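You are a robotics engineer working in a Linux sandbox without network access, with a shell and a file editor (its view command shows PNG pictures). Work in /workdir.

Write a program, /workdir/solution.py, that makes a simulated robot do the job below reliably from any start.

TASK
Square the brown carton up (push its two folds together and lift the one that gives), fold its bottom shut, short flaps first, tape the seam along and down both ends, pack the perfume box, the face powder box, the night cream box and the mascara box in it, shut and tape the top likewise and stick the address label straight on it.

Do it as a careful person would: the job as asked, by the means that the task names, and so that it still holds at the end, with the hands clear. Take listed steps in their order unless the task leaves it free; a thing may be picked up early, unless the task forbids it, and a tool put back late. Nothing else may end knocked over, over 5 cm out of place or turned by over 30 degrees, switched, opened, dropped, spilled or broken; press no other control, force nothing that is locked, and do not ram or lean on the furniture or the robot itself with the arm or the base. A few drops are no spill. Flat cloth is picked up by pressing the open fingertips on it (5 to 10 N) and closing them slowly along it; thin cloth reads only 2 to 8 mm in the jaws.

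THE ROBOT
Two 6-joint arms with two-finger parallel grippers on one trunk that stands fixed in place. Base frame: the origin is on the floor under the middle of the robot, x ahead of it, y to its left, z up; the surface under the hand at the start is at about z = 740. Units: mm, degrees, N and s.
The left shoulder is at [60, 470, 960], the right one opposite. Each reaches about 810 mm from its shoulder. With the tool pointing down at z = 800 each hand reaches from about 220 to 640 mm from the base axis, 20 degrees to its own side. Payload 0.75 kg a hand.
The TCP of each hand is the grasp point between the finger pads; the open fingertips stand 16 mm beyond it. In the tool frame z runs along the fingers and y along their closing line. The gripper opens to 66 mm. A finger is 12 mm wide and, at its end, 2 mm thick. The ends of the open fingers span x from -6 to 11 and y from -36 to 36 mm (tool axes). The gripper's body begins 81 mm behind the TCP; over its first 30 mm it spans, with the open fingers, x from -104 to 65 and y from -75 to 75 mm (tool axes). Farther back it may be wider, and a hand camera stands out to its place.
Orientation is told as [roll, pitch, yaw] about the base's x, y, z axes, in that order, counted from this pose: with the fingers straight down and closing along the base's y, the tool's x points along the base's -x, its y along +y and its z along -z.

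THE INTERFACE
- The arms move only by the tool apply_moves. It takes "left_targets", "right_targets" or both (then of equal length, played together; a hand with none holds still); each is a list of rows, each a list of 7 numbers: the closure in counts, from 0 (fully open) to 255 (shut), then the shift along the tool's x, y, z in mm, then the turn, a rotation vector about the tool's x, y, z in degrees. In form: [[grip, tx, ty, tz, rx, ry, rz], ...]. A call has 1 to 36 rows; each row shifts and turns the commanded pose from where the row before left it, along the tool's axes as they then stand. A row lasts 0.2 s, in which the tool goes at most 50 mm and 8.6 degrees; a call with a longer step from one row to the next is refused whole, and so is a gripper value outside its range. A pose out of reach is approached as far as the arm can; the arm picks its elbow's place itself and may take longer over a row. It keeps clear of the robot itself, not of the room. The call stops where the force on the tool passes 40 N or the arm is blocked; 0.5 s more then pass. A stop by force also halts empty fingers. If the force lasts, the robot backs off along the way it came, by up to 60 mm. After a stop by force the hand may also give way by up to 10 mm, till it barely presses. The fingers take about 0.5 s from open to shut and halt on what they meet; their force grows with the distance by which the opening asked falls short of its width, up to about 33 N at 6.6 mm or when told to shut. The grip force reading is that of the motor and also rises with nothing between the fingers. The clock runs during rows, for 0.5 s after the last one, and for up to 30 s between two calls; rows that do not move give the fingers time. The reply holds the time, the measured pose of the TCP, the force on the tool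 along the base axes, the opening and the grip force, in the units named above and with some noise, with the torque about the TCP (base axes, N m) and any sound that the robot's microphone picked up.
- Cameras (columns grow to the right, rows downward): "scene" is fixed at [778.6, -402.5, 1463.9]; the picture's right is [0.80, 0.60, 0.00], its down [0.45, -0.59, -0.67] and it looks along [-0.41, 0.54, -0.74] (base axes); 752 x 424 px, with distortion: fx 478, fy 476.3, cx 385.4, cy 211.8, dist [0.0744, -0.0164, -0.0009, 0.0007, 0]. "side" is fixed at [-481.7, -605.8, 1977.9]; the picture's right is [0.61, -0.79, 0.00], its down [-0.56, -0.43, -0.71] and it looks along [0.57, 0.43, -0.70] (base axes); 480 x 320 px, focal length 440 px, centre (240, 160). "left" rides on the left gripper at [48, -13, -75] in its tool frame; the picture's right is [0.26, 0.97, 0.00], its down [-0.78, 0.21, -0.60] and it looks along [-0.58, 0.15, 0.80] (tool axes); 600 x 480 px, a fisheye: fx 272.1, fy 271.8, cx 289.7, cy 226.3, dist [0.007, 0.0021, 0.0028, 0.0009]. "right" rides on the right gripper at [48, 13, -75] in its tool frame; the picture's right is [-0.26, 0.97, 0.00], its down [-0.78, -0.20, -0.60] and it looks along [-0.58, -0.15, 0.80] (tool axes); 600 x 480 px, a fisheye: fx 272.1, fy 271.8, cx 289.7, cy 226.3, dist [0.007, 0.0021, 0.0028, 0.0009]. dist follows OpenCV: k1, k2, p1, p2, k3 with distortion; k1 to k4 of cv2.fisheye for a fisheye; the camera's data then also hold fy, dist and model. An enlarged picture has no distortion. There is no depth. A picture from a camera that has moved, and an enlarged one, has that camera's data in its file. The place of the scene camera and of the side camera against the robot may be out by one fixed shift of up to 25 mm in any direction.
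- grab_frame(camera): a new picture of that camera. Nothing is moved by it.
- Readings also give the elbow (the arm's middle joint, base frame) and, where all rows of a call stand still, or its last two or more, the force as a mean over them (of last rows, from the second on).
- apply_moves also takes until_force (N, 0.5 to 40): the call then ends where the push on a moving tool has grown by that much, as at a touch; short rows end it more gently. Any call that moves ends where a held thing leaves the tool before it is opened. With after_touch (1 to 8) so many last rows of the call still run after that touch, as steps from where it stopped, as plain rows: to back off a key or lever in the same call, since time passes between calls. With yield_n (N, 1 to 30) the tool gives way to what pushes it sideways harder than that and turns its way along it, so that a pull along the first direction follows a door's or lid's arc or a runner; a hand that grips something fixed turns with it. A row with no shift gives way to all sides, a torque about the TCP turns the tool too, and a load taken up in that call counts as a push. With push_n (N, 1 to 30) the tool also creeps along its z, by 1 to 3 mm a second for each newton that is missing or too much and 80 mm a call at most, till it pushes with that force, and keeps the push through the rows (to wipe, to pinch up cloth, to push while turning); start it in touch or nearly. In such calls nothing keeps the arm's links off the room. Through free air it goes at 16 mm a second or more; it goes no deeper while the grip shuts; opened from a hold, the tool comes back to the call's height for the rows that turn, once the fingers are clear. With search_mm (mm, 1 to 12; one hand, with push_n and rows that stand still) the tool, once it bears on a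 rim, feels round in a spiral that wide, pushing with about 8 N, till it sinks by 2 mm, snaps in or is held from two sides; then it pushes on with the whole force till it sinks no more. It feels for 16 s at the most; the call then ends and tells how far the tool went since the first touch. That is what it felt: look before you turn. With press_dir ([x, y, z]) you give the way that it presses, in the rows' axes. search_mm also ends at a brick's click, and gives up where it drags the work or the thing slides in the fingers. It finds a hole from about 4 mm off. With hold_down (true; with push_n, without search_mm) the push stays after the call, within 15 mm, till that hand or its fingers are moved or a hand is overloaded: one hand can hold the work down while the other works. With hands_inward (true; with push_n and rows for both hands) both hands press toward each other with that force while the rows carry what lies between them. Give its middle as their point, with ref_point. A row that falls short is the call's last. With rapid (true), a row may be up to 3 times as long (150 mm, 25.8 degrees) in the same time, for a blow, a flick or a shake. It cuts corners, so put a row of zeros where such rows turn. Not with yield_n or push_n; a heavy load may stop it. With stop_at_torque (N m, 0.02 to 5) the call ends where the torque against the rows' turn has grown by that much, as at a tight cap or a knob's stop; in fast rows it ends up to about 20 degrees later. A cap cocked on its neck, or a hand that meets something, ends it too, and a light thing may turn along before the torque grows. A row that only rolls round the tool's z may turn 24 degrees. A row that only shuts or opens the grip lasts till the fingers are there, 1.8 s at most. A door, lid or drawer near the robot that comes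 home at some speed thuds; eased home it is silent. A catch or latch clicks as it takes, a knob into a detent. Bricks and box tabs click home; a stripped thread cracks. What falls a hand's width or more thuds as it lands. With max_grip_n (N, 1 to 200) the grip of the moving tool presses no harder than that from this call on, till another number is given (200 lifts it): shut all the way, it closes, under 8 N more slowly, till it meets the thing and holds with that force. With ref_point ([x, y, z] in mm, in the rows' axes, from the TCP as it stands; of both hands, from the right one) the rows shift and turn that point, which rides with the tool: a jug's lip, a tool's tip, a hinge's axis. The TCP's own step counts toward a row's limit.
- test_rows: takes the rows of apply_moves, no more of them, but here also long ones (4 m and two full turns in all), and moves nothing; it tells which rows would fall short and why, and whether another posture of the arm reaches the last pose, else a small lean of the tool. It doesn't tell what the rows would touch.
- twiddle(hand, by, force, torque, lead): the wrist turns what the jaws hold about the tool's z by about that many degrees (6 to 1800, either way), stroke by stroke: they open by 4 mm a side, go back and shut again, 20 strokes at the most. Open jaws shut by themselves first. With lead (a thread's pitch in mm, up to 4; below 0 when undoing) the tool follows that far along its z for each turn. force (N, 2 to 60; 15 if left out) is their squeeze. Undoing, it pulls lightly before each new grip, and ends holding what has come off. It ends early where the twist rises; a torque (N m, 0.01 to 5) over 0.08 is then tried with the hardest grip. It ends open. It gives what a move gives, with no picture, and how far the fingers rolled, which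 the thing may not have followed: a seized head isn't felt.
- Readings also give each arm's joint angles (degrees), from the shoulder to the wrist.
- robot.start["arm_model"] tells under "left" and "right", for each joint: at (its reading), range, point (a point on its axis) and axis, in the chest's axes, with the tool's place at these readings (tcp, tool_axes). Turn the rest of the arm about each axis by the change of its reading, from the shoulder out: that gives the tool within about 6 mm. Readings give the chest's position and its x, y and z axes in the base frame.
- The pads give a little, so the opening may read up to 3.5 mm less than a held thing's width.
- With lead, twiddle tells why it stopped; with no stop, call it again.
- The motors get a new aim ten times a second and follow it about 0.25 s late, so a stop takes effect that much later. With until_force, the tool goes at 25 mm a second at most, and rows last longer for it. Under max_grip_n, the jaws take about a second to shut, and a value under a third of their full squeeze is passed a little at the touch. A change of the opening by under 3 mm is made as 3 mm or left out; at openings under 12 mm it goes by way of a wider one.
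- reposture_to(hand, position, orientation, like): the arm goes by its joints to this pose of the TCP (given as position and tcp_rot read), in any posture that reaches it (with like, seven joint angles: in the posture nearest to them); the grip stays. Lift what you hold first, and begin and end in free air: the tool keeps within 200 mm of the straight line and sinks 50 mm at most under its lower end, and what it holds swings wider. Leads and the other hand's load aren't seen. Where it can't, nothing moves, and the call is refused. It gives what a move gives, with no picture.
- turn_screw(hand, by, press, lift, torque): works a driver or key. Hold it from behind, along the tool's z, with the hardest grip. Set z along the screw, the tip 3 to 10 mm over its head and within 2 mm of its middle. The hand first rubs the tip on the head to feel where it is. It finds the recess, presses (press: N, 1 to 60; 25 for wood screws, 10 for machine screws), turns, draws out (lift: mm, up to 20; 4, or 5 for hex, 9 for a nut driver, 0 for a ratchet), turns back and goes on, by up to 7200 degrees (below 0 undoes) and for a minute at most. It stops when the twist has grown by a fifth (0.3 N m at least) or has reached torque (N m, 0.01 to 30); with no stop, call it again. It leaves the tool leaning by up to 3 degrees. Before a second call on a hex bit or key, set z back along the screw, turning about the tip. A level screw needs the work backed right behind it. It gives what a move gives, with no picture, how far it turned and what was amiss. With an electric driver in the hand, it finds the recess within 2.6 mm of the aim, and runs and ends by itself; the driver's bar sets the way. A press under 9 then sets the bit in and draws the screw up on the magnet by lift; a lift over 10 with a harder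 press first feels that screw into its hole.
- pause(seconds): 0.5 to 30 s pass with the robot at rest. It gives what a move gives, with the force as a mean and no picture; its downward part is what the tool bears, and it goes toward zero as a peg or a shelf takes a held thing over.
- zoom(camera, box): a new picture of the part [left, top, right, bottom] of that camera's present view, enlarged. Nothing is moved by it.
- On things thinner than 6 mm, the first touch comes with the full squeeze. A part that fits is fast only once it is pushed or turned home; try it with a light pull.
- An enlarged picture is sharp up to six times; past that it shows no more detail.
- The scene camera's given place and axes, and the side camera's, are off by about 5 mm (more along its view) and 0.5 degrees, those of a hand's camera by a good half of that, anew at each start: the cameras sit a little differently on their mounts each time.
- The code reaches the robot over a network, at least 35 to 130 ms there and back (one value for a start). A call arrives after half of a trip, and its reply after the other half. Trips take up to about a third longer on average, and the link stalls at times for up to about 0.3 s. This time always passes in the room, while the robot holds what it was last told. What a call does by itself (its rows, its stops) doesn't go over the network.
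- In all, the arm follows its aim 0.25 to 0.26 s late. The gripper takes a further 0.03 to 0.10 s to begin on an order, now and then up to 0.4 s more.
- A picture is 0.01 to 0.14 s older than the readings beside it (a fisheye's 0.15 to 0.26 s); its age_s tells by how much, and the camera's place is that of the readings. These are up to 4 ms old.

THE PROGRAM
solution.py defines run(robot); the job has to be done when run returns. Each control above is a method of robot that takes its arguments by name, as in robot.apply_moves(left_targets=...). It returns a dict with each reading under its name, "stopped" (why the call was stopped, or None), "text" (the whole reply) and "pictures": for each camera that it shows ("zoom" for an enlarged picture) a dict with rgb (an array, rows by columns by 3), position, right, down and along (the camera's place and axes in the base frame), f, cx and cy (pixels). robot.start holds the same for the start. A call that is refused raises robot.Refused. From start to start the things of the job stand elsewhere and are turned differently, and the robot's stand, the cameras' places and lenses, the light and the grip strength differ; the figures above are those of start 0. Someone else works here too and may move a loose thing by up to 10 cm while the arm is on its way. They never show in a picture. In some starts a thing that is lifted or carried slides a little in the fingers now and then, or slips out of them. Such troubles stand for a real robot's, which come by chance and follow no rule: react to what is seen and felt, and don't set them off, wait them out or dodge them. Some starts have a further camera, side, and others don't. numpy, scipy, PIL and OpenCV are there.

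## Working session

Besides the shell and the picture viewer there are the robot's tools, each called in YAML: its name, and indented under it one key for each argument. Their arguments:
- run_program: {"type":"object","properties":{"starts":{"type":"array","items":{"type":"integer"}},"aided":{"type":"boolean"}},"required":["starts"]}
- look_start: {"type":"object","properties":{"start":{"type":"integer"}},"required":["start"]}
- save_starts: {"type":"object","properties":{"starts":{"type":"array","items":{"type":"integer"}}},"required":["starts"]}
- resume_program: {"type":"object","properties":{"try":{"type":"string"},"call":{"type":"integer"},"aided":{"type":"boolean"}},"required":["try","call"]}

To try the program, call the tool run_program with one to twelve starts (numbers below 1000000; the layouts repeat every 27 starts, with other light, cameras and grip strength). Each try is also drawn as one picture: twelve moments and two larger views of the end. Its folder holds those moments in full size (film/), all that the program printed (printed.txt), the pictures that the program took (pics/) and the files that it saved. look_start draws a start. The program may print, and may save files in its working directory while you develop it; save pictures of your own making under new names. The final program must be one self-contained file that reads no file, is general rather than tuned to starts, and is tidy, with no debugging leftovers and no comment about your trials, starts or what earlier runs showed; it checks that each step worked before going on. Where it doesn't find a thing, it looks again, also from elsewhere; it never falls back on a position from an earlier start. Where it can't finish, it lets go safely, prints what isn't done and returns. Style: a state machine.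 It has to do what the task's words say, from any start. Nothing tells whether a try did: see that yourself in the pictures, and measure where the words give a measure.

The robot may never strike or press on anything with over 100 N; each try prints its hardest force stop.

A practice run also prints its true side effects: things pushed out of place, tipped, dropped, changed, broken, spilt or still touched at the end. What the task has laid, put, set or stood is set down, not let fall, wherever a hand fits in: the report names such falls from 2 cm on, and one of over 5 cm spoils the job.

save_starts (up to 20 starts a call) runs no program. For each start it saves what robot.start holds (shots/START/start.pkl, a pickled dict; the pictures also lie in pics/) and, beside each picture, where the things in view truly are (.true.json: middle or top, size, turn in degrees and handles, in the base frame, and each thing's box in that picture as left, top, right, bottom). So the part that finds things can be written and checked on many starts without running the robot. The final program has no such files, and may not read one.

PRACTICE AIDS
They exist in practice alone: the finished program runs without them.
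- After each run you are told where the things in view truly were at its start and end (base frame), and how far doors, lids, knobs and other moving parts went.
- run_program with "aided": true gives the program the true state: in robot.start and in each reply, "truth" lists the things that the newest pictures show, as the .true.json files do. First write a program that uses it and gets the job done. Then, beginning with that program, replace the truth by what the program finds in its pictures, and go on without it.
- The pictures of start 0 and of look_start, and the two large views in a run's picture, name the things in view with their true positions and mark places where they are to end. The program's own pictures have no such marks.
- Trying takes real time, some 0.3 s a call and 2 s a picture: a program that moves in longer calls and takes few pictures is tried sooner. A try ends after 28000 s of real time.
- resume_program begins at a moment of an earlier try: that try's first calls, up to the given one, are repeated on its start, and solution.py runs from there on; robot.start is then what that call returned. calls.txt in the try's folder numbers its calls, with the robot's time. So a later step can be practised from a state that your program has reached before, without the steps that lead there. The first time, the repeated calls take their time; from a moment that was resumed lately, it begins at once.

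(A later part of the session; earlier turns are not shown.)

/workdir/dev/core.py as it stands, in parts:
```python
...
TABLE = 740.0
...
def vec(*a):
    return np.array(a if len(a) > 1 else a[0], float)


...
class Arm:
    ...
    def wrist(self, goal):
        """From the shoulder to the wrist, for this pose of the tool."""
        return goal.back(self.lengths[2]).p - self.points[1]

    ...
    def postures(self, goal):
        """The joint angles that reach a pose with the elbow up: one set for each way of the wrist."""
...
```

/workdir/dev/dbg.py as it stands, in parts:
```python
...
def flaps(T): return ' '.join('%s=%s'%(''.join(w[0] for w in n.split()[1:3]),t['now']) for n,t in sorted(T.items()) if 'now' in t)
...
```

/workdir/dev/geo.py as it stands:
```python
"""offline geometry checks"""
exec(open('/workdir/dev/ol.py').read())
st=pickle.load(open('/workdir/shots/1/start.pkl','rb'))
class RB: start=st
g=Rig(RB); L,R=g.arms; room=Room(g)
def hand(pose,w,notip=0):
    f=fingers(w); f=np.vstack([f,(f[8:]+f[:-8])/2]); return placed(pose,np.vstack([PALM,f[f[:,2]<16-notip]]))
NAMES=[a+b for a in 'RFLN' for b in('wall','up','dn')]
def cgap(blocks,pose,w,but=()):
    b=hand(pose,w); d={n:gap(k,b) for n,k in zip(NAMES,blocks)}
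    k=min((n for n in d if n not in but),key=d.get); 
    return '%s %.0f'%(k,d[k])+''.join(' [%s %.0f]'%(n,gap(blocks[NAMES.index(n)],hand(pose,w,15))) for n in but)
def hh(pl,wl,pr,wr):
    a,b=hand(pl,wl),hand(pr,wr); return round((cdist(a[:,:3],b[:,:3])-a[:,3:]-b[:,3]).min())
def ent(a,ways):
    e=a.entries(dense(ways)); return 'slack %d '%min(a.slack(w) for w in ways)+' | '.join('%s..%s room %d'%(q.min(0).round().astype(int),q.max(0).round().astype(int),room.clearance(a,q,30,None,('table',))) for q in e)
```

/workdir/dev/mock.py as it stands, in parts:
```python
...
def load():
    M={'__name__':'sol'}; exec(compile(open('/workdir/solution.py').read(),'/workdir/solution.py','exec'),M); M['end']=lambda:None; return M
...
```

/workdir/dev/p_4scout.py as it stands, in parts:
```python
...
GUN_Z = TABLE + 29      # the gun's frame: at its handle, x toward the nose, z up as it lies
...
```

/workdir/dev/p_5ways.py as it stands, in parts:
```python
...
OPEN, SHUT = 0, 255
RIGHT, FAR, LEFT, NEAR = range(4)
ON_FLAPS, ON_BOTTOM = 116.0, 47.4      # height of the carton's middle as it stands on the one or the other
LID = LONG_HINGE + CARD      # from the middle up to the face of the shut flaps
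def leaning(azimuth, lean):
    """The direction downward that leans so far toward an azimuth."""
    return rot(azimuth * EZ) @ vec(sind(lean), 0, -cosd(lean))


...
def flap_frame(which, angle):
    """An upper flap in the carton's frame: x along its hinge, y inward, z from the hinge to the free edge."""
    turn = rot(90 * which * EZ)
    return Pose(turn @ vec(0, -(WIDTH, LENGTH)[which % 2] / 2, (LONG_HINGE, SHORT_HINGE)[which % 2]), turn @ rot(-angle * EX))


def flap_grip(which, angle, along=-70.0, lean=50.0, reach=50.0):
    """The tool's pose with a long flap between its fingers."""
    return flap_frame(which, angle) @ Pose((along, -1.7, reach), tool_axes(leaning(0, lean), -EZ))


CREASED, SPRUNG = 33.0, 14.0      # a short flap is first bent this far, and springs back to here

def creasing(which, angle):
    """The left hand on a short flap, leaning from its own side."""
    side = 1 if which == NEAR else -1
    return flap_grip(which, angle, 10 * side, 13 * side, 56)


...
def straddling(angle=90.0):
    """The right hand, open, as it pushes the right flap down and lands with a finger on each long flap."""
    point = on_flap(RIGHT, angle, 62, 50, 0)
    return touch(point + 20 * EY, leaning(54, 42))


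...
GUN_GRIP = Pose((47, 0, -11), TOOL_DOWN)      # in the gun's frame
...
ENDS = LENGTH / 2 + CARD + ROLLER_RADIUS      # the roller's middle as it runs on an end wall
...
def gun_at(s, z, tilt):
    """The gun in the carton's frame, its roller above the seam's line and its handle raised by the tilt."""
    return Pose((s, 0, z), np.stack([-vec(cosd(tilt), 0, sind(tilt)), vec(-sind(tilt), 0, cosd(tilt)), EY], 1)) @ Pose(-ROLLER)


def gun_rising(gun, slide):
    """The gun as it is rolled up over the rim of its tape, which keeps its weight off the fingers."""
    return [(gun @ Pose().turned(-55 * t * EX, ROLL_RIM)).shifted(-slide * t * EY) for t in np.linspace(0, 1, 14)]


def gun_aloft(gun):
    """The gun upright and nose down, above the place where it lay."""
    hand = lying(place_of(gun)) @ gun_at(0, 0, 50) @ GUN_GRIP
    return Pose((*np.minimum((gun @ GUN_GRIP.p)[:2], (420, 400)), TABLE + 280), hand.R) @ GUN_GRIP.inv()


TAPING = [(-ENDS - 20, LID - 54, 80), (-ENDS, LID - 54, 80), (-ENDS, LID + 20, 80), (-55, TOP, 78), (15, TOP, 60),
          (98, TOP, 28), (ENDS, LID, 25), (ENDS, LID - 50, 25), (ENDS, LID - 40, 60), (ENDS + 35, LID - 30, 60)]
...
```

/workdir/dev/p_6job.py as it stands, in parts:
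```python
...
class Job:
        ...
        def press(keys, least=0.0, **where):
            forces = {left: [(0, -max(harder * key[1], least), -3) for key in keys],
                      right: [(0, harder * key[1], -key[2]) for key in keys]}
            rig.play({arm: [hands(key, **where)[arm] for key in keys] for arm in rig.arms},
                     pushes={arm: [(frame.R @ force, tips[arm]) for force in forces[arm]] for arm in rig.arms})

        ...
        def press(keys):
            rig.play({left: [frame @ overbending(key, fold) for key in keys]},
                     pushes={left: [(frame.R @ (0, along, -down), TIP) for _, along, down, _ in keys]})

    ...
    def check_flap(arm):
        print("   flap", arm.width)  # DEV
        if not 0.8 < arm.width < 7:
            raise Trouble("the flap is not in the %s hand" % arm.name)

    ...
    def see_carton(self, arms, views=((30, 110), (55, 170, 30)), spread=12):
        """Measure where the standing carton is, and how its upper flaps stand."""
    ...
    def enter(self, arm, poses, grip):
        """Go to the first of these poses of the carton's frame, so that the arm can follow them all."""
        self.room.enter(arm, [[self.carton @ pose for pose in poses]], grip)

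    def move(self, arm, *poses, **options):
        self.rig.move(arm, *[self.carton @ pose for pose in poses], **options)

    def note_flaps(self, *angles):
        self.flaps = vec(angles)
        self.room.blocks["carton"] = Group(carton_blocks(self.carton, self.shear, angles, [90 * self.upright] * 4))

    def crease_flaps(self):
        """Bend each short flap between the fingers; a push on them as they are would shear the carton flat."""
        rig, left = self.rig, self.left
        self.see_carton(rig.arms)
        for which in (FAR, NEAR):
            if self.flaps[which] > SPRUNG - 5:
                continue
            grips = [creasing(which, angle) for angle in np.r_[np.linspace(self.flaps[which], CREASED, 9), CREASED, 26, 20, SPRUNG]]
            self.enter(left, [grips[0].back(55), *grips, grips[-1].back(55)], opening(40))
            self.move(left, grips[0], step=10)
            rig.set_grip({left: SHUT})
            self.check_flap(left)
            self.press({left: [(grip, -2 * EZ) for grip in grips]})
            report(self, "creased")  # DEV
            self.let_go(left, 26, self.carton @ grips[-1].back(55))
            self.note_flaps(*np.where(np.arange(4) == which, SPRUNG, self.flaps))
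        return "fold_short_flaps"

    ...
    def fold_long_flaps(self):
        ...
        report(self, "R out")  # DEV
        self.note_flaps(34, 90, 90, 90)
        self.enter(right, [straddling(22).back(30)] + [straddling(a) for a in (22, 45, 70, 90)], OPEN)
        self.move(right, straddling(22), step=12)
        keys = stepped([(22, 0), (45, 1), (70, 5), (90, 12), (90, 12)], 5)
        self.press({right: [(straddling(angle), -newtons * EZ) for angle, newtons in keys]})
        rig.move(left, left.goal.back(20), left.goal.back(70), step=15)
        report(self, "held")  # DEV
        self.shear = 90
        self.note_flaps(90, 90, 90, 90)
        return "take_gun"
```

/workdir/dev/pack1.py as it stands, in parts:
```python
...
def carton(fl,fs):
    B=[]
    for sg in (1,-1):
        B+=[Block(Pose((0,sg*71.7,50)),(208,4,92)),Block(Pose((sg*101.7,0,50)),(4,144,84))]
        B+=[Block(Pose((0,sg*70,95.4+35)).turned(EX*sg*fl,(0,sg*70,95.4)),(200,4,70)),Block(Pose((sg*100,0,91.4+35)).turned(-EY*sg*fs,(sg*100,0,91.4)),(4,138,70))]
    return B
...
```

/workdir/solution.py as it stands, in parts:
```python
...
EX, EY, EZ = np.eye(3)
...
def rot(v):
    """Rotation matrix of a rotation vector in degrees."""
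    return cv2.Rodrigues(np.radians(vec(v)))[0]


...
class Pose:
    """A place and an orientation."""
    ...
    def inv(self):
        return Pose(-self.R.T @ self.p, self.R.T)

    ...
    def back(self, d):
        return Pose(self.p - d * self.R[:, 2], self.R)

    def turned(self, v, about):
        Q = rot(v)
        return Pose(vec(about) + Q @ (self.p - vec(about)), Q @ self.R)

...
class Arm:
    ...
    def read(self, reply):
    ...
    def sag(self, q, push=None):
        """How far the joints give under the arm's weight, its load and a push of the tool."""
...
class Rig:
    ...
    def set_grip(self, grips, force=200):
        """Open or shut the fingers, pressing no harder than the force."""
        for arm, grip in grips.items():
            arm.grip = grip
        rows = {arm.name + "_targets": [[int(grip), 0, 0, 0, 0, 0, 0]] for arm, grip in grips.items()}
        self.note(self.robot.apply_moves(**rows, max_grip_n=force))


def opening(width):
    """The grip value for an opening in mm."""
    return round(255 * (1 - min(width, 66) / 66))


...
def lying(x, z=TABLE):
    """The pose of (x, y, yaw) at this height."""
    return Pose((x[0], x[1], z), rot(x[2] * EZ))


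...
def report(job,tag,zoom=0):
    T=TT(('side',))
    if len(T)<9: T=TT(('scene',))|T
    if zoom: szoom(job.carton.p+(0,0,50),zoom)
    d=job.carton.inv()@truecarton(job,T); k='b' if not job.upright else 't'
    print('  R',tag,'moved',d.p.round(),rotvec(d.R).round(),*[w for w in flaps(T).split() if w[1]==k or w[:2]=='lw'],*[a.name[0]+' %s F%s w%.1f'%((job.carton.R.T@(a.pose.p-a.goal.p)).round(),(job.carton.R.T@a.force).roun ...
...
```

```bash
cd /workdir; python3 - <<'E'
p='dev/p_5ways.py'; s=open(p).read()
s=s.replace('''def creasing(which, angle):
    """The left hand on a short flap, leaning from its own side."""
    side = 1 if which == NEAR else -1
    return flap_grip(which, angle, 10 * side, 13 * side, 56)''','''def creasing(which, angle, shear=90.0):
    """The left hand on a short flap, leaning from its own side."""
    side = 1 if which == NEAR else -1
    return flap_grip(which, angle, 10 * side, 13 * side, 56).turned((shear - 90) * EZ, flap_frame(which, 0).p)''')
s=s.replace("leaning(54, 42))","leaning(54, 46))")
open(p,'w').write(s)
p='dev/p_6job.py'; s=open(p).read()
a=s.index("        for which in (FAR, NEAR):\n            if self.flaps"); b=s.index("            report(self, \"creased\")")
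s=s[:a]+'''        for which in (NEAR, FAR):
            if self.flaps[which] > SPRUNG - 5:
                continue
            angles = np.r_[np.linspace(self.flaps[which], CREASED, 9), np.linspace(CREASED, SPRUNG, 4)]
            grips = [creasing(which, angle, self.shear) for angle in angles]
            self.enter(left, [grips[0].back(55), *grips, grips[-1].back(55)], opening(40))
            self.move(left, grips[0], step=10)
            rig.set_grip({left: SHUT})
            self.check_flap(left)
            self.carton = lying(self.plan.station + (0, 0, (90 - self.shear) / 2), self.carton.p[2])
            self.move(left, grips[0], step=5, turn=2)
            self.press({left: [(grip, -2 * EZ) for grip in grips]})
'''+s[b:]
s=s.replace('''        self.see_carton(rig.arms)
        hands = {left: (FAR''','''        self.see_carton(rig.arms)
        self.carton, self.shear = self.carton @ Pose(R=rot((self.shear - 90) / 2 * EZ)), 90.0
        hands = {left: (FAR''')
s=s.replace('''        self.shear = 90
        self.note_flaps(90, 90, 90, 90)''','''        self.note_flaps(90, 90, 90, 90)''')
open(p,'w').write(s)
E
grep -n "def take_gun2" -A32 dev/dbg.py; grep -n "def carry_gun" -A8 dev/dbg.py;  grep -n "def gunhold" -A12 dev/dbg.py; grep -n "def trueroller" -A8 dev/dbg.py; grep -n "^GRIP\|def gunp" -A2 dev/dbg.py; awk '/^def run/{p=1} p' runs/063_start1/solution.py | head -50; cat runs/064_start1/printed.txt | cut -c1-150 | head -24
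```

```text
128:def take_gun2(g,room,H):
129-    global HOLD
130-    L=g.left; G=H@GRIP; HOLD=Pose((234.2,-32.8,0)).inv()@GRIP
131-    reach(room,L,[G.back(100),G],0); g.move(L,G.back(50),free=True)
132-    g.move(L,G,step=10); g.set_grip(L,255); N=H@vec(120,80.5,-26)
133-    g.play({L:[G.turned(-H.R[:,0]*a,N) for a in np.linspace(0,55,14)[1:]]}); carry_gun(room,L)
134-    up=G.turned(-H.R[:,0]*90,N); up=up.turned(up.R[:,2]*-50*1,up.p)
135-    if (up@HOLD.inv().p)[2]>up.p[2]: up=up.turned(up.R[:,2]*100,up.p)
136-    g.move(L,Pose(G.p+(0,0,260),up.R),step=15,turn=4)
137-HEARD=[]
138-_note=Rig.note
139-def note(self,reply):
140-    HEARD.extend(l for l in reply['text'].split('\n') if not l.startswith(('left','right','chest','time','stops so'))); _note(self,reply)
141-    STATES.append((reply['time_s'],[{k:getattr(a,k) for k in ('q','q_aim','q_goal','trim','lag','load','grip')} for a in self.arms])); return reply
142-Rig.note=note
143-def heard():
144-    h=HEARD[:]; HEARD.clear(); return [x.replace('heard: ','') for x in h]
145-def gunpath(H):
146-    G=H@GRIP; N=H@vec(120,80.5,-26); up=G.turned(-H.R[:,0]*90,N); up=up.turned(up.R[:,2]*-50*1,up.p)
147-    if (up@HOLD.inv().p)[2]>up.p[2]: up=up.turned(up.R[:,2]*100,up.p)
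148-    return [G.turned(-H.R[:,0]*a,N) for a in np.linspace(0,55,14)],Pose(G.p+(0,0,260),up.R)
149-def world(g,room,T):
150-    for n,t in T.items():
151-        if n.endswith('box') or n=='label feeder': room.blocks[n]=Block.standing(t['centre'],t['yaw'],t['size'])
152-    room.blocks['feeder']=Block.standing((565,-240),0,(145,120,77))
101:def carry_gun(room,a):
102-    b=gunballs(); room.carried[a]=np.c_[HOLD.inv()@b[:,:3],b[:,3]]; a.load=(0.33,HOLD.inv()@vec(-102,45,0))
103-def take_gun(g,room,H=vec(331,392,769)):
104-    L=g.left; G=Pose(H+(48,0,-7),tool_axes((sind(20),0,-cosd(20)),x=(-1,0,0)))
105-    reach(room,L,[G.back(100),G],0); g.move(L,G.back(50),free=True)
106-    g.move(L,G,step=10); g.set_grip(L,255); hold=Pose(H).inv()@G; N=H+(240,-33,-29)
107-    def gun(s,r=None,d=(0,0,0)): return Pose(H).turned(EX*(45*s if r is None else r),N).turned(EY*45*s,N).shifted(d)
108-    L.load=(0.15,hold.inv()@vec(130,10,0))
109-    g.play({L:[gun(s,d=(-20*s,0,0))@hold for s in np.linspace(0,1,16)[1:]]}); carry_gun(room,L)
113:def gunhold(g,T,tag=''):
114-    """true hold (TCP in the roller-centred frame) from truth; turn about the closing axis and shift only"""
115-    L=g.left; t=T['red tape gun']; P=L.pose.inv()@vec([t['handles'][0],t['centre']]); M=vec([(-234.2,32.8,0),(-140.8,50,0)])
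116-    def H(x): return (HOLD.inv().turned(x[0]*EY,(0,0,0))).shifted((x[1],x[2],x[3]))
117-    x=least_squares(lambda x:(H(x)@M-P).ravel(),np.zeros(4)); print(tag,'slip',x.x,'res',x.fun)
118-    return H(x.x).inv()
119-def trueroller(T,S):
120-    t=T.get('red tape gun')
121-    if not t or not t.get('handles'): return None
122-    h,c=S.inv()@vec([t['handles'][0],t['centre']]); d=c-h; a=np.degrees(np.arctan2(-d[2],-d[0])); 
123-    for sg in (1,):
124-        G=gunp((0,0,0),0,EX); e=G.R@vec(93.4,17.2,0); a0=np.degrees(np.arctan2(-e[2],-e[0])); al=a-a0
125-        G=gunp((0,0,0),al,EX); r=c-G@vec(-140.8,50,0); r[1]=c[1]+d[1]*1.45
119:def trueroller(T,S):
120-    t=T.get('red tape gun')
121-    if not t or not t.get('handles'): return None
122-    h,c=S.inv()@vec([t['handles'][0],t['centre']]); d=c-h; a=np.degrees(np.arctan2(-d[2],-d[0])); 
123-    for sg in (1,):
124-        G=gunp((0,0,0),0,EX); e=G.R@vec(93.4,17.2,0); a0=np.degrees(np.arctan2(-e[2],-e[0])); al=a-a0
125-        G=gunp((0,0,0),al,EX); r=c-G@vec(-140.8,50,0); r[1]=c[1]+d[1]*1.45
126-    return np.r_[r,wrap(al)]
127-GRIP=Pose((42,0,-7),tool_axes((0,0,-1),x=(-1,0,0)))
64:def gunp(p,a,m=EY,n=EZ):
65-    gx=-(cosd(a)*m+sind(a)*n); gy=-sind(a)*m+cosd(a)*n; return Pose(p,np.stack([gx,gy,cross(gx,gy)],1))
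66-def lookp(a,eye,target,xhint):
--
127:GRIP=Pose((42,0,-7),tool_axes((0,0,-1),x=(-1,0,0)))
128-def take_gun2(g,room,H):
129-    global HOLD
--
145:def gunpath(H):
146-    G=H@GRIP; N=H@vec(120,80.5,-26); up=G.turned(-H.R[:,0]*90,N); up=up.turned(up.R[:,2]*-50*1,up.p)
147-    if (up@HOLD.inv().p)[2]>up.p[2]: up=up.turned(up.R[:,2]*100,up.p)
def run(robot):
  try:
    global HOLD
    g=mkrig(robot); L,R=g.arms; room=Room(g); HOLD=Pose((234.2,-32.8,0)).inv()@GRIP
    T=TT(g); S=station(T)
    HOLD=gunhold(g,T,'start'); carry_gun(room,L); RC=HOLD.inv().p
    W=lambda s,z,a: S@gunp((s,0,z),a,EX)@HOLD
    def N(): return -((L.q_aim-L.q+L.sag(L.q+L.offset))/L.GIVE)[5]/.195
    def to(s,z,a,f=(0,0),step=5,pic=0):
        why=g.move(L,W(s,z,a),step=step,turn=3,push=(S.R@(f[0],0,f[1]),RC)); T=TT(g,('scene',)); G=S.inv()@L.pose@HOLD.inv(); tr=trueroller(T,S)
        print(vec(s,z,a),vec(f),'read',G.p,'true',tr,'N %.1f'%N(),'w',L.width,heard())
        if pic: szoom(g,L.pose@RC,45,'side')
    to(-116,110,80,(3,0))
    for f in (4.5,5,5.5,6,6.5): to(-116,140,80,(f,0)); to(-116,110,80,(f,0))
    for f in (5,4,3,2,1): to(-116,150,80,(f,0)); to(-116,110,80,(f,0))
    to(-140,150,80); szoom(g,S@(-104,0,130),45,'side'); szoom(g,S@(-104,0,130),45,'scene')
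  finally: end()
restored 0.75
start slip [-0.1 -5.2 -0.4  0.4] res [-0.2 -0.1 -0.   0.2  0.1  0. ]
[-55. 178.  78.] [ 3. -6.] read [-39.    3.1 176.2] 80.3 true [-37.6   2.  176.   80.7] F [-3.1  3.3  2.5] w 21.8 [-0.2 -0.2] ['rip, rip']
[-20. 178.  70.] [ 0. -6.] read [-29.7   0.6 176.9] 68.2 true [-27.8   3.5 176.7  68.6] F [-2.7  3.3  3.3] w 21.8 [-0.4 -2.4] ['rip']
[ 15. 178.  60.] [ 1.9 -6. ] read [ 15.7   3.  176.6] 59.4 true [ 13.6   4.8 176.6  58.9] F [-3.6  3.   3.5] w 21.8 [-0.3 -2.5] ['rip']
[ 50. 178.  48.] [ 1.8 -6. ] read [ 50.1   5.5 175.1] 47.3 true [ 46.9   9.6 175.7  46.3] F [-6.1  3.7  3.1] w 21.8 [-0.2 -2.5] ['rip, rip']
[ 80. 178.  35.] [ 1.8 -6. ] read [ 81.1   8.  171.8] 34.8 true [ 76.8  11.4 175.6  32.8] F [-5.2  3.8  1.8] w 22.1 [-0.1 -2.6] ['rip, rip']
[ 98. 178.  28.] [ 1.6 -6. ] read [ 99.    7.9 169.9] 27.9 true [ 92.6   9.2 176.1  25. ] F [-5.4  3.   3.3] w 22.1 [-0.1 -2.6] ['rip']
[114. 176.  26.] [ 1.3 -5. ] read [128.   12.2 144. ] 31.0 true [129.5  10.2 138.8  32.1] F [-9.   4.8 -3.3] w 21.8 [-0.7 -2.9] []
[116. 162.  25.] [-3. -3.] read [113.4   6.4 143. ] 27.0 true [114.7   6.2 137.4  28.2] F [-7.6  5.8 -1.4] w 21.8 [-1.  -2.9] []
[116. 156.  25.] [-8. -3.] read [106.9   3.4 141.4] 25.7 true [114.3   5.8 126.3  30. ] F [ 3.5 -0.2 -2.6] w 22.3 [-1.  -2.9] ['rip']
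[116. 144.  25.] [-9. -4.] read [103.7   5.2 125.5] 25.4 true [114.5   5.5 106.   31.4] F [ 5.7 -0.9 -2. ] w 22.7 [-1.  -2.9] ['rip']
[116. 130.  25.] [-9. -4.] read [103.2   5.5 113. ] 25.6 true [114.8   5.9  92.1  31.9] F [ 5.   0.1 -1.4] w 22.9 [-1.  -2.9] []
[116. 116.  25.] [-9. -4.] read [101.9   6.7  97.3] 25.4 true [113.8   6.2  76.1  31.9] F [ 2.2  1.9 -1.8] w 22.9 [-1. -3.] []
------------------------------------------------------------------------------------------------------------------------------------------------------
```

```bash
cd /workdir; cut -c1-150 runs/065_start1/printed.txt | head -14; for r in 062 063; do echo $r; cut -c1-130 runs/${r}_start1/printed.txt | head -16; done; ls runs | grep -E "^06[2-6]"; grep -n "" runs/064_start1/calls.txt | tail -1; ls v | tail -40 | tr '\n' ' '
```

```text
restored 0.49
[116. 140.  25.] [-9. -1.] read [102.1   3.5 134.8] 23.9 true [116.4   8.9 102.8  33.4] F [ 6.9 -0.3 -2.7] w 23.6 [0. 0.] ['rip']
[116. 128.  25.] [-9. -1.] read [101.9   2.6 123.1] 24.0 true [116.3   6.1  90.6  33.5] F [ 5.4  0.6 -1.7] w 23.6 [-0.1 -0.1] []
[116. 128.  35.] [-5. -1.] read [100.   12.1  63.4] 30.8 true [117.4  15.5  33.   40.2] F [-2.   1.6 -2.3] w 23.8 [-0.2  1.1] ['stopped in row 12 (lef
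[116. 128.  42.] [-5. -1.] read [ 81.2  -2.1 107. ] 39.4 true [103.2   2.9  79.   48.9] F [ 7.9 -5.8 -7.6] w 23.8 [-30.4  -0.1] []
[116. 128.  48.] [-5. -1.] read [ 79.8  -2.8 106.8] 45.0 true [104.2   2.1  82.3  54.6] F [ 7.9 -5.9 -6.4] w 23.8 [-30.4  -0.1] []
[116. 128.  54.] [-5. -1.] read [ 82.5  -2.2 107.7] 50.9 true [108.7   2.9  85.9  60.3] F [ 7.7 -5.6 -6.2] w 23.6 [-31.4   0.1] []
[116. 128.  60.] [-5. -1.] read [ 78.6  -4.2 108.2] 56.2 true [106.1  -1.8  89.2  65.5] F [ 6.7 -6.1 -6.5] w 23.6 [-40.5   1.1] []
[116. 128.  66.] [-5. -1.] read [ 78.3  -4.8 107.2] 62.2 true [109.1  -0.9  90.6  71.8] F [ 6.5 -5.9 -6.4] w 23.6 [-47.8   1.7] []
[150. 135.  60.] [0. 0.] read [144.    1.4 118.9] 61.3 true [173.8   3.3 101.6  70.7] F [-6.3  5.2 -4. ] w 23.6 [-48.    1.9] ['snap']
[150. 260.  60.] [0. 0.] read [145.1   0.6 230.2] 60.3 true [174.4   3.3 212.6  69.6] F [-1.2  1.6 -6.2] w 23.6 [-48.    1.9] []
[]
------------------------------------------------------------------------------------------------------------------------------------------------------
Traceback (most recent call last):
062
restored 1.69
start slip [-1.4 -1.7  0.1  0.3] res [-0.4 -0.5 -0.   0.4  0.5  0. ]
[ 58.2  11.  119.  166.2  40.9  16. ]
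[-116.  112.   80.] [3. 0.] read [-116.7    2.1  111.3] 80.2 true [-116.4    2.1  110.8   80.4] F [-3.2  2.3 -2.7] w 21.8 [ 0.1 -0
[-116.  112.   80.] [6. 0.] read [-113.8    1.1  111.3] 80.3 true [-116.6    1.5  110.4   79.4] F [-4.8  2.8 -3. ] w 21.8 [ 0.1 -0
[-116.  112.   80.] [8. 0.] read [-103.5    1.8  111. ] 81.6 true [-114.6    1.   110.1   78.5] F [-4.3  3.3 -3.3] w 22.5 [ 0.1 -0
[-116.  112.   80.] [10.  0.] read [-93.5   2.6 111.5] 83.3 true [-115.8   -0.8  110.5   76.8] F [-5.5  3.1 -2.1] w 23.2 [ 0.1 -0.
[-116.  125.   80.] [10.  2.] read [-88.9   2.9 123.2] 84.3 true [-117.1   -0.2  121.4   76.3] F [-5.9 -0.9 -8.8] w 23.4 [ 0.1 -0.
[-116.  140.   80.] [9. 3.] read [-88.5   1.4 140.2] 84.3 true [-115.4   -2.5  138.4   76.6] F [-4.2 -0.6 -9.2] w 23.4 [ 0.1 -0.1]
[-116.  155.   80.] [7. 3.] read [-88.8   2.1 156. ] 84.0 true [-114.5   -2.8  154.4   76.6] F [-2.1 -1.6 -8.9] w 23.6 [ 0.1 -0.1]
[-116.  168.   80.] [2. 3.] read [-105.9   -0.9  170.2] 80.9 true [-113.3   -8.9  167.1   78.7] F [ 0.1 -1.4 -7.5] w 22.1 [ 0.1 -0
[-114.  186.   80.] [0. 3.] read [-111.5   -0.5  187.5] 80.2 true [-113.1   -8.3  184.5   79.7] F [ 0.4 -0.9 -8.3] w 21.8 [ 0.1 -0
[-98. 184.  82.] [1. 1.] read [-91.1   0.3 184.1] 82.6 true [-91.7  -6.9 180.8  82.4] F [-1.6  3.9 -3.5] w 21.8 [ 0.1 -0.1] []
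[-94. 178.  82.] [ 2. -4.] read [-85.6  -1.5 180. ] 83.2 true [-85.3  -6.6 176.3  83.3] F [-0.8 -1.7  5.6] w 21.8 [0.2 0. ] ['rip'
[-50. 178.  85.] [ 3. -4.] read [-49.4  -2.2 179.8] 85.9 true [-47.7  -4.7 176.3  86.3] F [-5.2  3.8  2.8] w 21.8 [0.2 0. ] ['rip'
[  0. 178.  68.] [ 4. -4.] read [-54.5 -11.3 168. ] 68.4 true [ -92.  -115.3  170.7   56.9] F [-14.3  -3.8  -3.1] w 22.7 [ 0.4 -1.
063
restored 1.69
start slip [-1.4 -1.7  0.1  0.3] res [-0.4 -0.5 -0.   0.4  0.5  0. ]
[-116.  110.   80.] [3. 0.] read [-116.6    0.8  109.9] true [-115.2   -0.4  109.9   80.5] N 3.1 w 21.8 []
[-116.  140.   80.] [4.5 0. ] read [-114.2    1.7  134.5] true [-117.     0.3  134.4   79.4] N 4.5 w 21.8 []
[-116.  110.   80.] [4.5 0. ] read [-113.7    1.8  109.4] true [-116.2   -0.5  108.3   79.2] N 5.3 w 21.8 []
[-116.  140.   80.] [5. 0.] read [-111.9    2.9  133.3] true [-116.7    1.   133.1   78.7] N 4.5 w 21.8 ['rip']
[-116.  110.   80.] [5. 0.] read [-111.     0.5  109.1] true [-116.2   -3.1  108.3   79. ] N 5.5 w 21.8 []
[-116.  140.   80.] [5.5 0. ] read [-108.6    2.9  133.3] true [-115.3   -0.8  132.3   79.2] N 4.7 w 22.0 ['rip']
[-116.  110.   80.] [5.5 0. ] read [-108.3    2.9  109.6] true [-114.9    0.1  108.3   79.2] N 5.2 w 22.0 []
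[-116.  140.   80.] [6. 0.] read [-107.9    3.9  133.4] true [-117.7   -1.7  133.    78.3] N 5.0 w 22.1 ['rip']
[-116.  110.   80.] [6. 0.] read [-107.2    3.1  109.9] true [-115.1   -1.6  109.2   78.8] N 5.5 w 22.1 []
[-116.  140.   80.] [6.5 0. ] read [-105.3    3.6  133.4] true [-115.4   -3.9  132.2   78.8] N 4.9 w 22.1 ['rip']
[-116.  110.   80.] [6.5 0. ] read [-105.3    1.8  108.9] true [-116.5   -5.3  108.    78.4] N 5.3 w 22.1 []
[-116.  150.   80.] [5. 0.] read [-105.9    3.8  143.4] true [-114.7   -3.3  143.1   78.6] N 3.3 w 22.1 []
[-116.  110.   80.] [5. 0.] read [-105.1    2.4  109. ] true [-116.5   -5.3  108.    78.4] N 3.8 w 22.1 []
[-116.  150.   80.] [4. 0.] read [-105.7    3.2  143.5] true [-114.5   -4.3  142.2   78.8] N 2.1 w 22.1 []
062_start1
063_start1
064_start1
065_start1
066_start1
288:288 428.9 s zoom
a.png lay0.png lay1.png lay2.png layouts.png poster.png 
```

```bash
cd /workdir; cat > /tmp/g3.py <<'E'
exec(open('/workdir/dev/geo.py').read())
print(L.limits.T)
G=lying((414,467,6),GUN_Z)
print('rise',ent(L,[p@GUN_GRIP for p in gun_rising(G,0)]+[gun_aloft(G)@GUN_GRIP]))
for p in (gun_rising(G,0)[0],gun_rising(G,0)[-1],gun_aloft(G)): print([q.round() for q in L.postures(p@GUN_GRIP)])
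for z in (ON_FLAPS,ON_BOTTOM):
 for S in ((385,105,24),(405,40,28)):
  C=lying(S,TABLE+z)
  for k in TAPING[:3]+TAPING[4:5]+TAPING[7:8]+[(ENDS,LID-50,15)]+TAPING[-1:]:
    h=C@gun_at(*k)@GUN_GRIP; print(S,vec(k).round(),[q.round() for q in L.postures(h)],round(np.hypot(*L.wrist(h)[:2])))
E
python3 /tmp/g3.py; grep -n "heard" dev/mock.py | head; python3 - <<'E'
import pickle
s=pickle.load(open('/workdir/shots/1/start.pkl','rb')); print(s.keys())
E
```

```text
[[-175. -104.    2. -175. -105. -175.]
 [ 175.   70.  178.  175.  126.  175.]]
rise slack 171 [-29  17  97   0  41 -51]..[  0  39 117  80 103  85] room 184
[array([ -0.,  31., 109.,   0.,  40.,   6.])]
[array([-29.,  39., 100.,  50.,  78., -51.]), array([ -29.,   39.,  100., -130.,  -78.,  129.])]
[array([-21.,  17., 117.,  80., 101.,  85.]), array([ -21.,   17.,  117., -100., -101.,  -95.])]
(385, 105, 24) [-136.   -4.   80.] [array([  63.,    2.,  134.,   -3.,  -46., -168.])] 277
(385, 105, 24) [-116.   -4.   80.] [array([ 59.,   2., 134., 171.,  46.,  16.]), array([  59.,    2.,  134.,   -9.,  -46., -164.])] 279
(385, 105, 24) [-116.   70.   80.] [array([ 59.,  -8., 128., 167.,  30.,  21.]), array([  59.,   -8.,  128.,  -13.,  -30., -159.])] 279
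(385, 105, 24) [15. 62. 60.] [array([ 26.,   8., 113., 122.,  48.,  77.]), array([  26.,    8.,  113.,  -58.,  -48., -103.])] 359
(385, 105, 24) [116.   0.  25.] [array([  9.,  45.,  79., 110.,  63., 117.]), array([  9.,  45.,  79., -70., -63., -63.])] 504
(385, 105, 24) [116.   0.  15.] [array([  8.,  50.,  74., 110.,  64., 126.]), array([  8.,  50.,  74., -70., -64., -54.])] 517
(385, 105, 24) [152.  20.  60.] [array([ 13.,  28.,  90., 110.,  58.,  86.]), array([ 13.,  28.,  90., -70., -58., -94.])] 458
(405, 40, 28) [-136.   -4.   80.] [array([  67.,   13.,  118., -172.,   41.,    4.])] 354
(405, 40, 28) [-116.   -4.   80.] [array([  64.,   13.,  118.,    3.,  -41., -173.])] 353
(405, 40, 28) [-116.   70.   80.] [array([  64.,    5.,  112.,    5.,  -27., -174.])] 353
(405, 40, 28) [15. 62. 60.] [array([ 35.,  14., 103., 132.,  38.,  71.]), array([  35.,   14.,  103.,  -48.,  -38., -109.])] 397
(405, 40, 28) [116.   0.  25.] [array([ 15.,  47.,  75., 116.,  54., 115.]), array([ 15.,  47.,  75., -64., -54., -65.])] 515
(405, 40, 28) [116.   0.  15.] [array([ 14.,  52.,  70., 116.,  56., 125.]), array([ 14.,  52.,  70., -64., -56., -55.])] 527
(405, 40, 28) [152.  20.  60.] [array([ 20.,  31.,  85., 116.,  48.,  84.]), array([ 20.,  31.,  85., -64., -48., -96.])] 476
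(385, 105, 24) [-136.   -4.   80.] [array([  63.,   14.,  137.,   -3.,  -61., -169.])] 277
(385, 105, 24) [-116.   -4.   80.] [array([ 59.,  14., 136., 172.,  61.,  14.]), array([  59.,   14.,  136.,   -8.,  -61., -166.])] 279
(385, 105, 24) [-116.   70.   80.] [array([ 59.,   1., 134., 171.,  45.,  17.]), array([  59.,    1.,  134.,   -9.,  -45., -163.])] 279
(385, 105, 24) [15. 62. 60.] [array([ 26.,  16., 117., 129.,  56.,  64.]), array([  26.,   16.,  117.,  -51.,  -56., -116.])] 359
(385, 105, 24) [116.   0.  25.] [array([  9.,  53.,  78., 113.,  65., 109.]), array([  9.,  53.,  78., -67., -65., -71.])] 504
(385, 105, 24) [116.   0.  15.] [array([  8.,  59.,  71., 112.,  66., 120.]), array([  8.,  59.,  71., -68., -66., -60.])] 517
(385, 105, 24) [152.  20.  60.] [array([ 13.,  35.,  93., 115.,  62.,  76.]), array([  13.,   35.,   93.,  -65.,  -62., -104.])] 458
(405, 40, 28) [-136.   -4.   80.] [array([  67.,   23.,  120., -173.,   53.,    6.]), array([  67.,   23.,  120.,    7.,  -53., -174.])] 354
(405, 40, 28) [-116.   -4.   80.] [array([  64.,   23.,  120.,    3.,  -53., -172.])] 353
(405, 40, 28) [-116.   70.   80.] [array([  64.,   12.,  118.,    3.,  -40., -173.])] 353
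(405, 40, 28) [15. 62. 60.] [array([ 35.,  21., 108., 141.,  46.,  60.]), array([  35.,   21.,  108.,  -39.,  -46., -120.])] 397
(405, 40, 28) [116.   0.  25.] [array([ 15.,  55.,  74., 120.,  58., 107.]), array([ 15.,  55.,  74., -60., -58., -73.])] 515
(405, 40, 28) [116.   0.  15.] [array([ 14.,  61.,  67., 119.,  58., 118.]), array([ 14.,  61.,  67., -61., -58., -62.])] 527
(405, 40, 28) [152.  20.  60.] [array([ 20.,  38.,  88., 123.,  53.,  73.]), array([  20.,   38.,   88.,  -57.,  -53., -107.])] 476
dict_keys(['stopped', 'text', 'time_s', 'left_position', 'left_tcp_rot', 'left_contact_force', 'left_moment', 'left_width', 'left_grasp_force', 'left_joint angles', 'left_elbow', 'right_position', 'right_tcp_rot', 'right_contact_force', 'right_moment', 'right_width', 'right_grasp_force', 'right_joint angles', 'right_elbow', 'chest position', 'chest axes', 'pictures', 'arm_model'])
```

```bash
cd /workdir; cut -c1-170 runs/066_start1/printed.txt | head -20; awk '/^def run/{p=1} p' runs/066_start1/solution.py | head -24; cat > /tmp/g4.py <<'E'
exec(open('/workdir/dev/geo.py').read())
L.load=(0.33,GUN_GRIP.inv()@vec(132,12,0))
for z in (ON_FLAPS,ON_BOTTOM):
 for S in ((385,105,24),(385,105,18),(395,90,20),(405,40,28),(430,40,25)):
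  C=lying(S,TABLE+z); out=[]
  for k in [(ENDS,LID-50,25),(ENDS,LID-50,15)]:
    h=C@gun_at(*k)@GUN_GRIP; q=L.postures(h)[0]; out+=[round(q[1]),round(np.hypot(*L.wrist(h)[:2])),(L.sag(q)/L.GIVE)[1].round(2),'|']
  print(z,S,*out)
E
python3 /tmp/g4.py
```

```text
restored 0.64
[102. 200.  40.] None [ 17.8  40.9  60.7  98.8  52.1 119. ] err [-0.3 -1.1 -0.3  2.5  0.3  2.1] w 23.6 F [ 0.8 -0.3 -2.7]
[102. 135.  24.] None [ 15.2  55.5  53.5 103.3  56.2 126.2] err [-0.  -1.4 -0.3  2.9  0.2  1.9] w 23.6 F [-8.8  2.8 -2.6]
[102. 135.  30.] None [ 16.   52.9  57.8 104.3  55.7 119.8] err [ 0.2 -4.   0.4  2.6 -0.3  1.2] w 23.6 F [11.6 -2.1 -7.7]
[102. 135.  36.] None [ 16.9  48.7  62.5 105.2  54.6 112.7] err [ 0.1 -3.6  0.1  2.5  0.1  1.3] w 23.6 F [ 7.  -1.7 -6.7]
[102. 135.  24.] None [ 15.2  55.6  53.5 103.4  56.  126.3] err [-0.1 -1.5 -0.3  2.5  0.3  1.8] w 23.6 F [-9.7  2.4 -2.3]
[102. 160.  24.] None [ 15.2  55.6  52.5 101.6  55.4 129.6] err [-0.1 -5.  -0.2  2.3 -0.2  2.1] w 23.6 F [  8.   -1.6 -10.4]
[102. 135.  18.] None [ 14.5  59.7  48.7 102.6  56.7 132.9] err [-0.  -1.7  0.2  3.   0.1  1.9] w 23.6 F [-8.6  2.1 -2.5]
[102. 160.  18.] None [ 14.5  59.8  48.9 101.3  56.  135.8] err [-0.  -5.5 -0.5  2.2 -0.1  2.2] w 23.6 F [ 10.1  -2.7 -12.3]
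[102. 160.  40.] stopped in row 6 (left hand): the arm was blocked; the commanded pose is now the measured one [ 15.3  59.6  53.4 101.4  55.5 128.7] err [-0.8 -2.1 -1.   
23.6 28.7
--------------------------------------------------------------------------------------------------------------------------------------------------------------------------
def run(robot):
  try:
    global HOLD
    g=mkrig(robot); L,R=g.arms; room=Room(g); HOLD=Pose((234.2,-32.8,0)).inv()@GRIP; carry_gun(room,L)
    S=Pose((430,39,TABLE),rot(22*EZ)); L.aim=L.reading; L.guess_aim()
    W=lambda s,z,a: S@gunp((s,0,z),a,EX)@HOLD
    def to(s,z,a,step=5):
        why=g.move(L,W(s,z,a),step=step,turn=3); print(vec(s,z,a),why,L.q,'err',L.q_aim-L.q,'w',L.width,'F',L.force)
    to(102,200,40,15); to(102,135,24,10); to(102,135,30,3); to(102,135,36,3); to(102,135,24); to(102,160,24); to(102,135,18); to(102,160,18); to(102,160,40)
    print(L.width,g.reply['left_grasp_force'])
  finally: end()
116.0 (385, 105, 24) 45 504 6.97 | 50 517 7.16 |
116.0 (385, 105, 18) 51 535 7.3 | 57 550 7.5 |
116.0 (395, 90, 20) 51 537 7.38 | 57 552 7.57 |
116.0 (405, 40, 28) 47 515 7.29 | 52 527 7.45 |
116.0 (430, 40, 25) 55 556 7.77 | 61 569 7.94 |
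47.4 (385, 105, 24) 53 504 7.06 | 59 517 7.24 |
47.4 (385, 105, 18) 59 535 7.38 | 65 550 7.56 |
47.4 (395, 90, 20) 59 537 7.46 | 66 552 7.63 |
47.4 (405, 40, 28) 55 515 7.38 | 61 527 7.53 |Traceback (most recent call last):
  File "/tmp/g4.py", line 7, in <module>
    h=C@gun_at(*k)@GUN_GRIP; q=L.postures(h)[0]; out+=[round(q[1]),round(np.hypot(*L.wrist(h)[:2])),(L.sag(q)/L.GIVE)[1].round(2),'|']
                               ~~~~~~~~~~~~~^^^
IndexError: list index out of range
```

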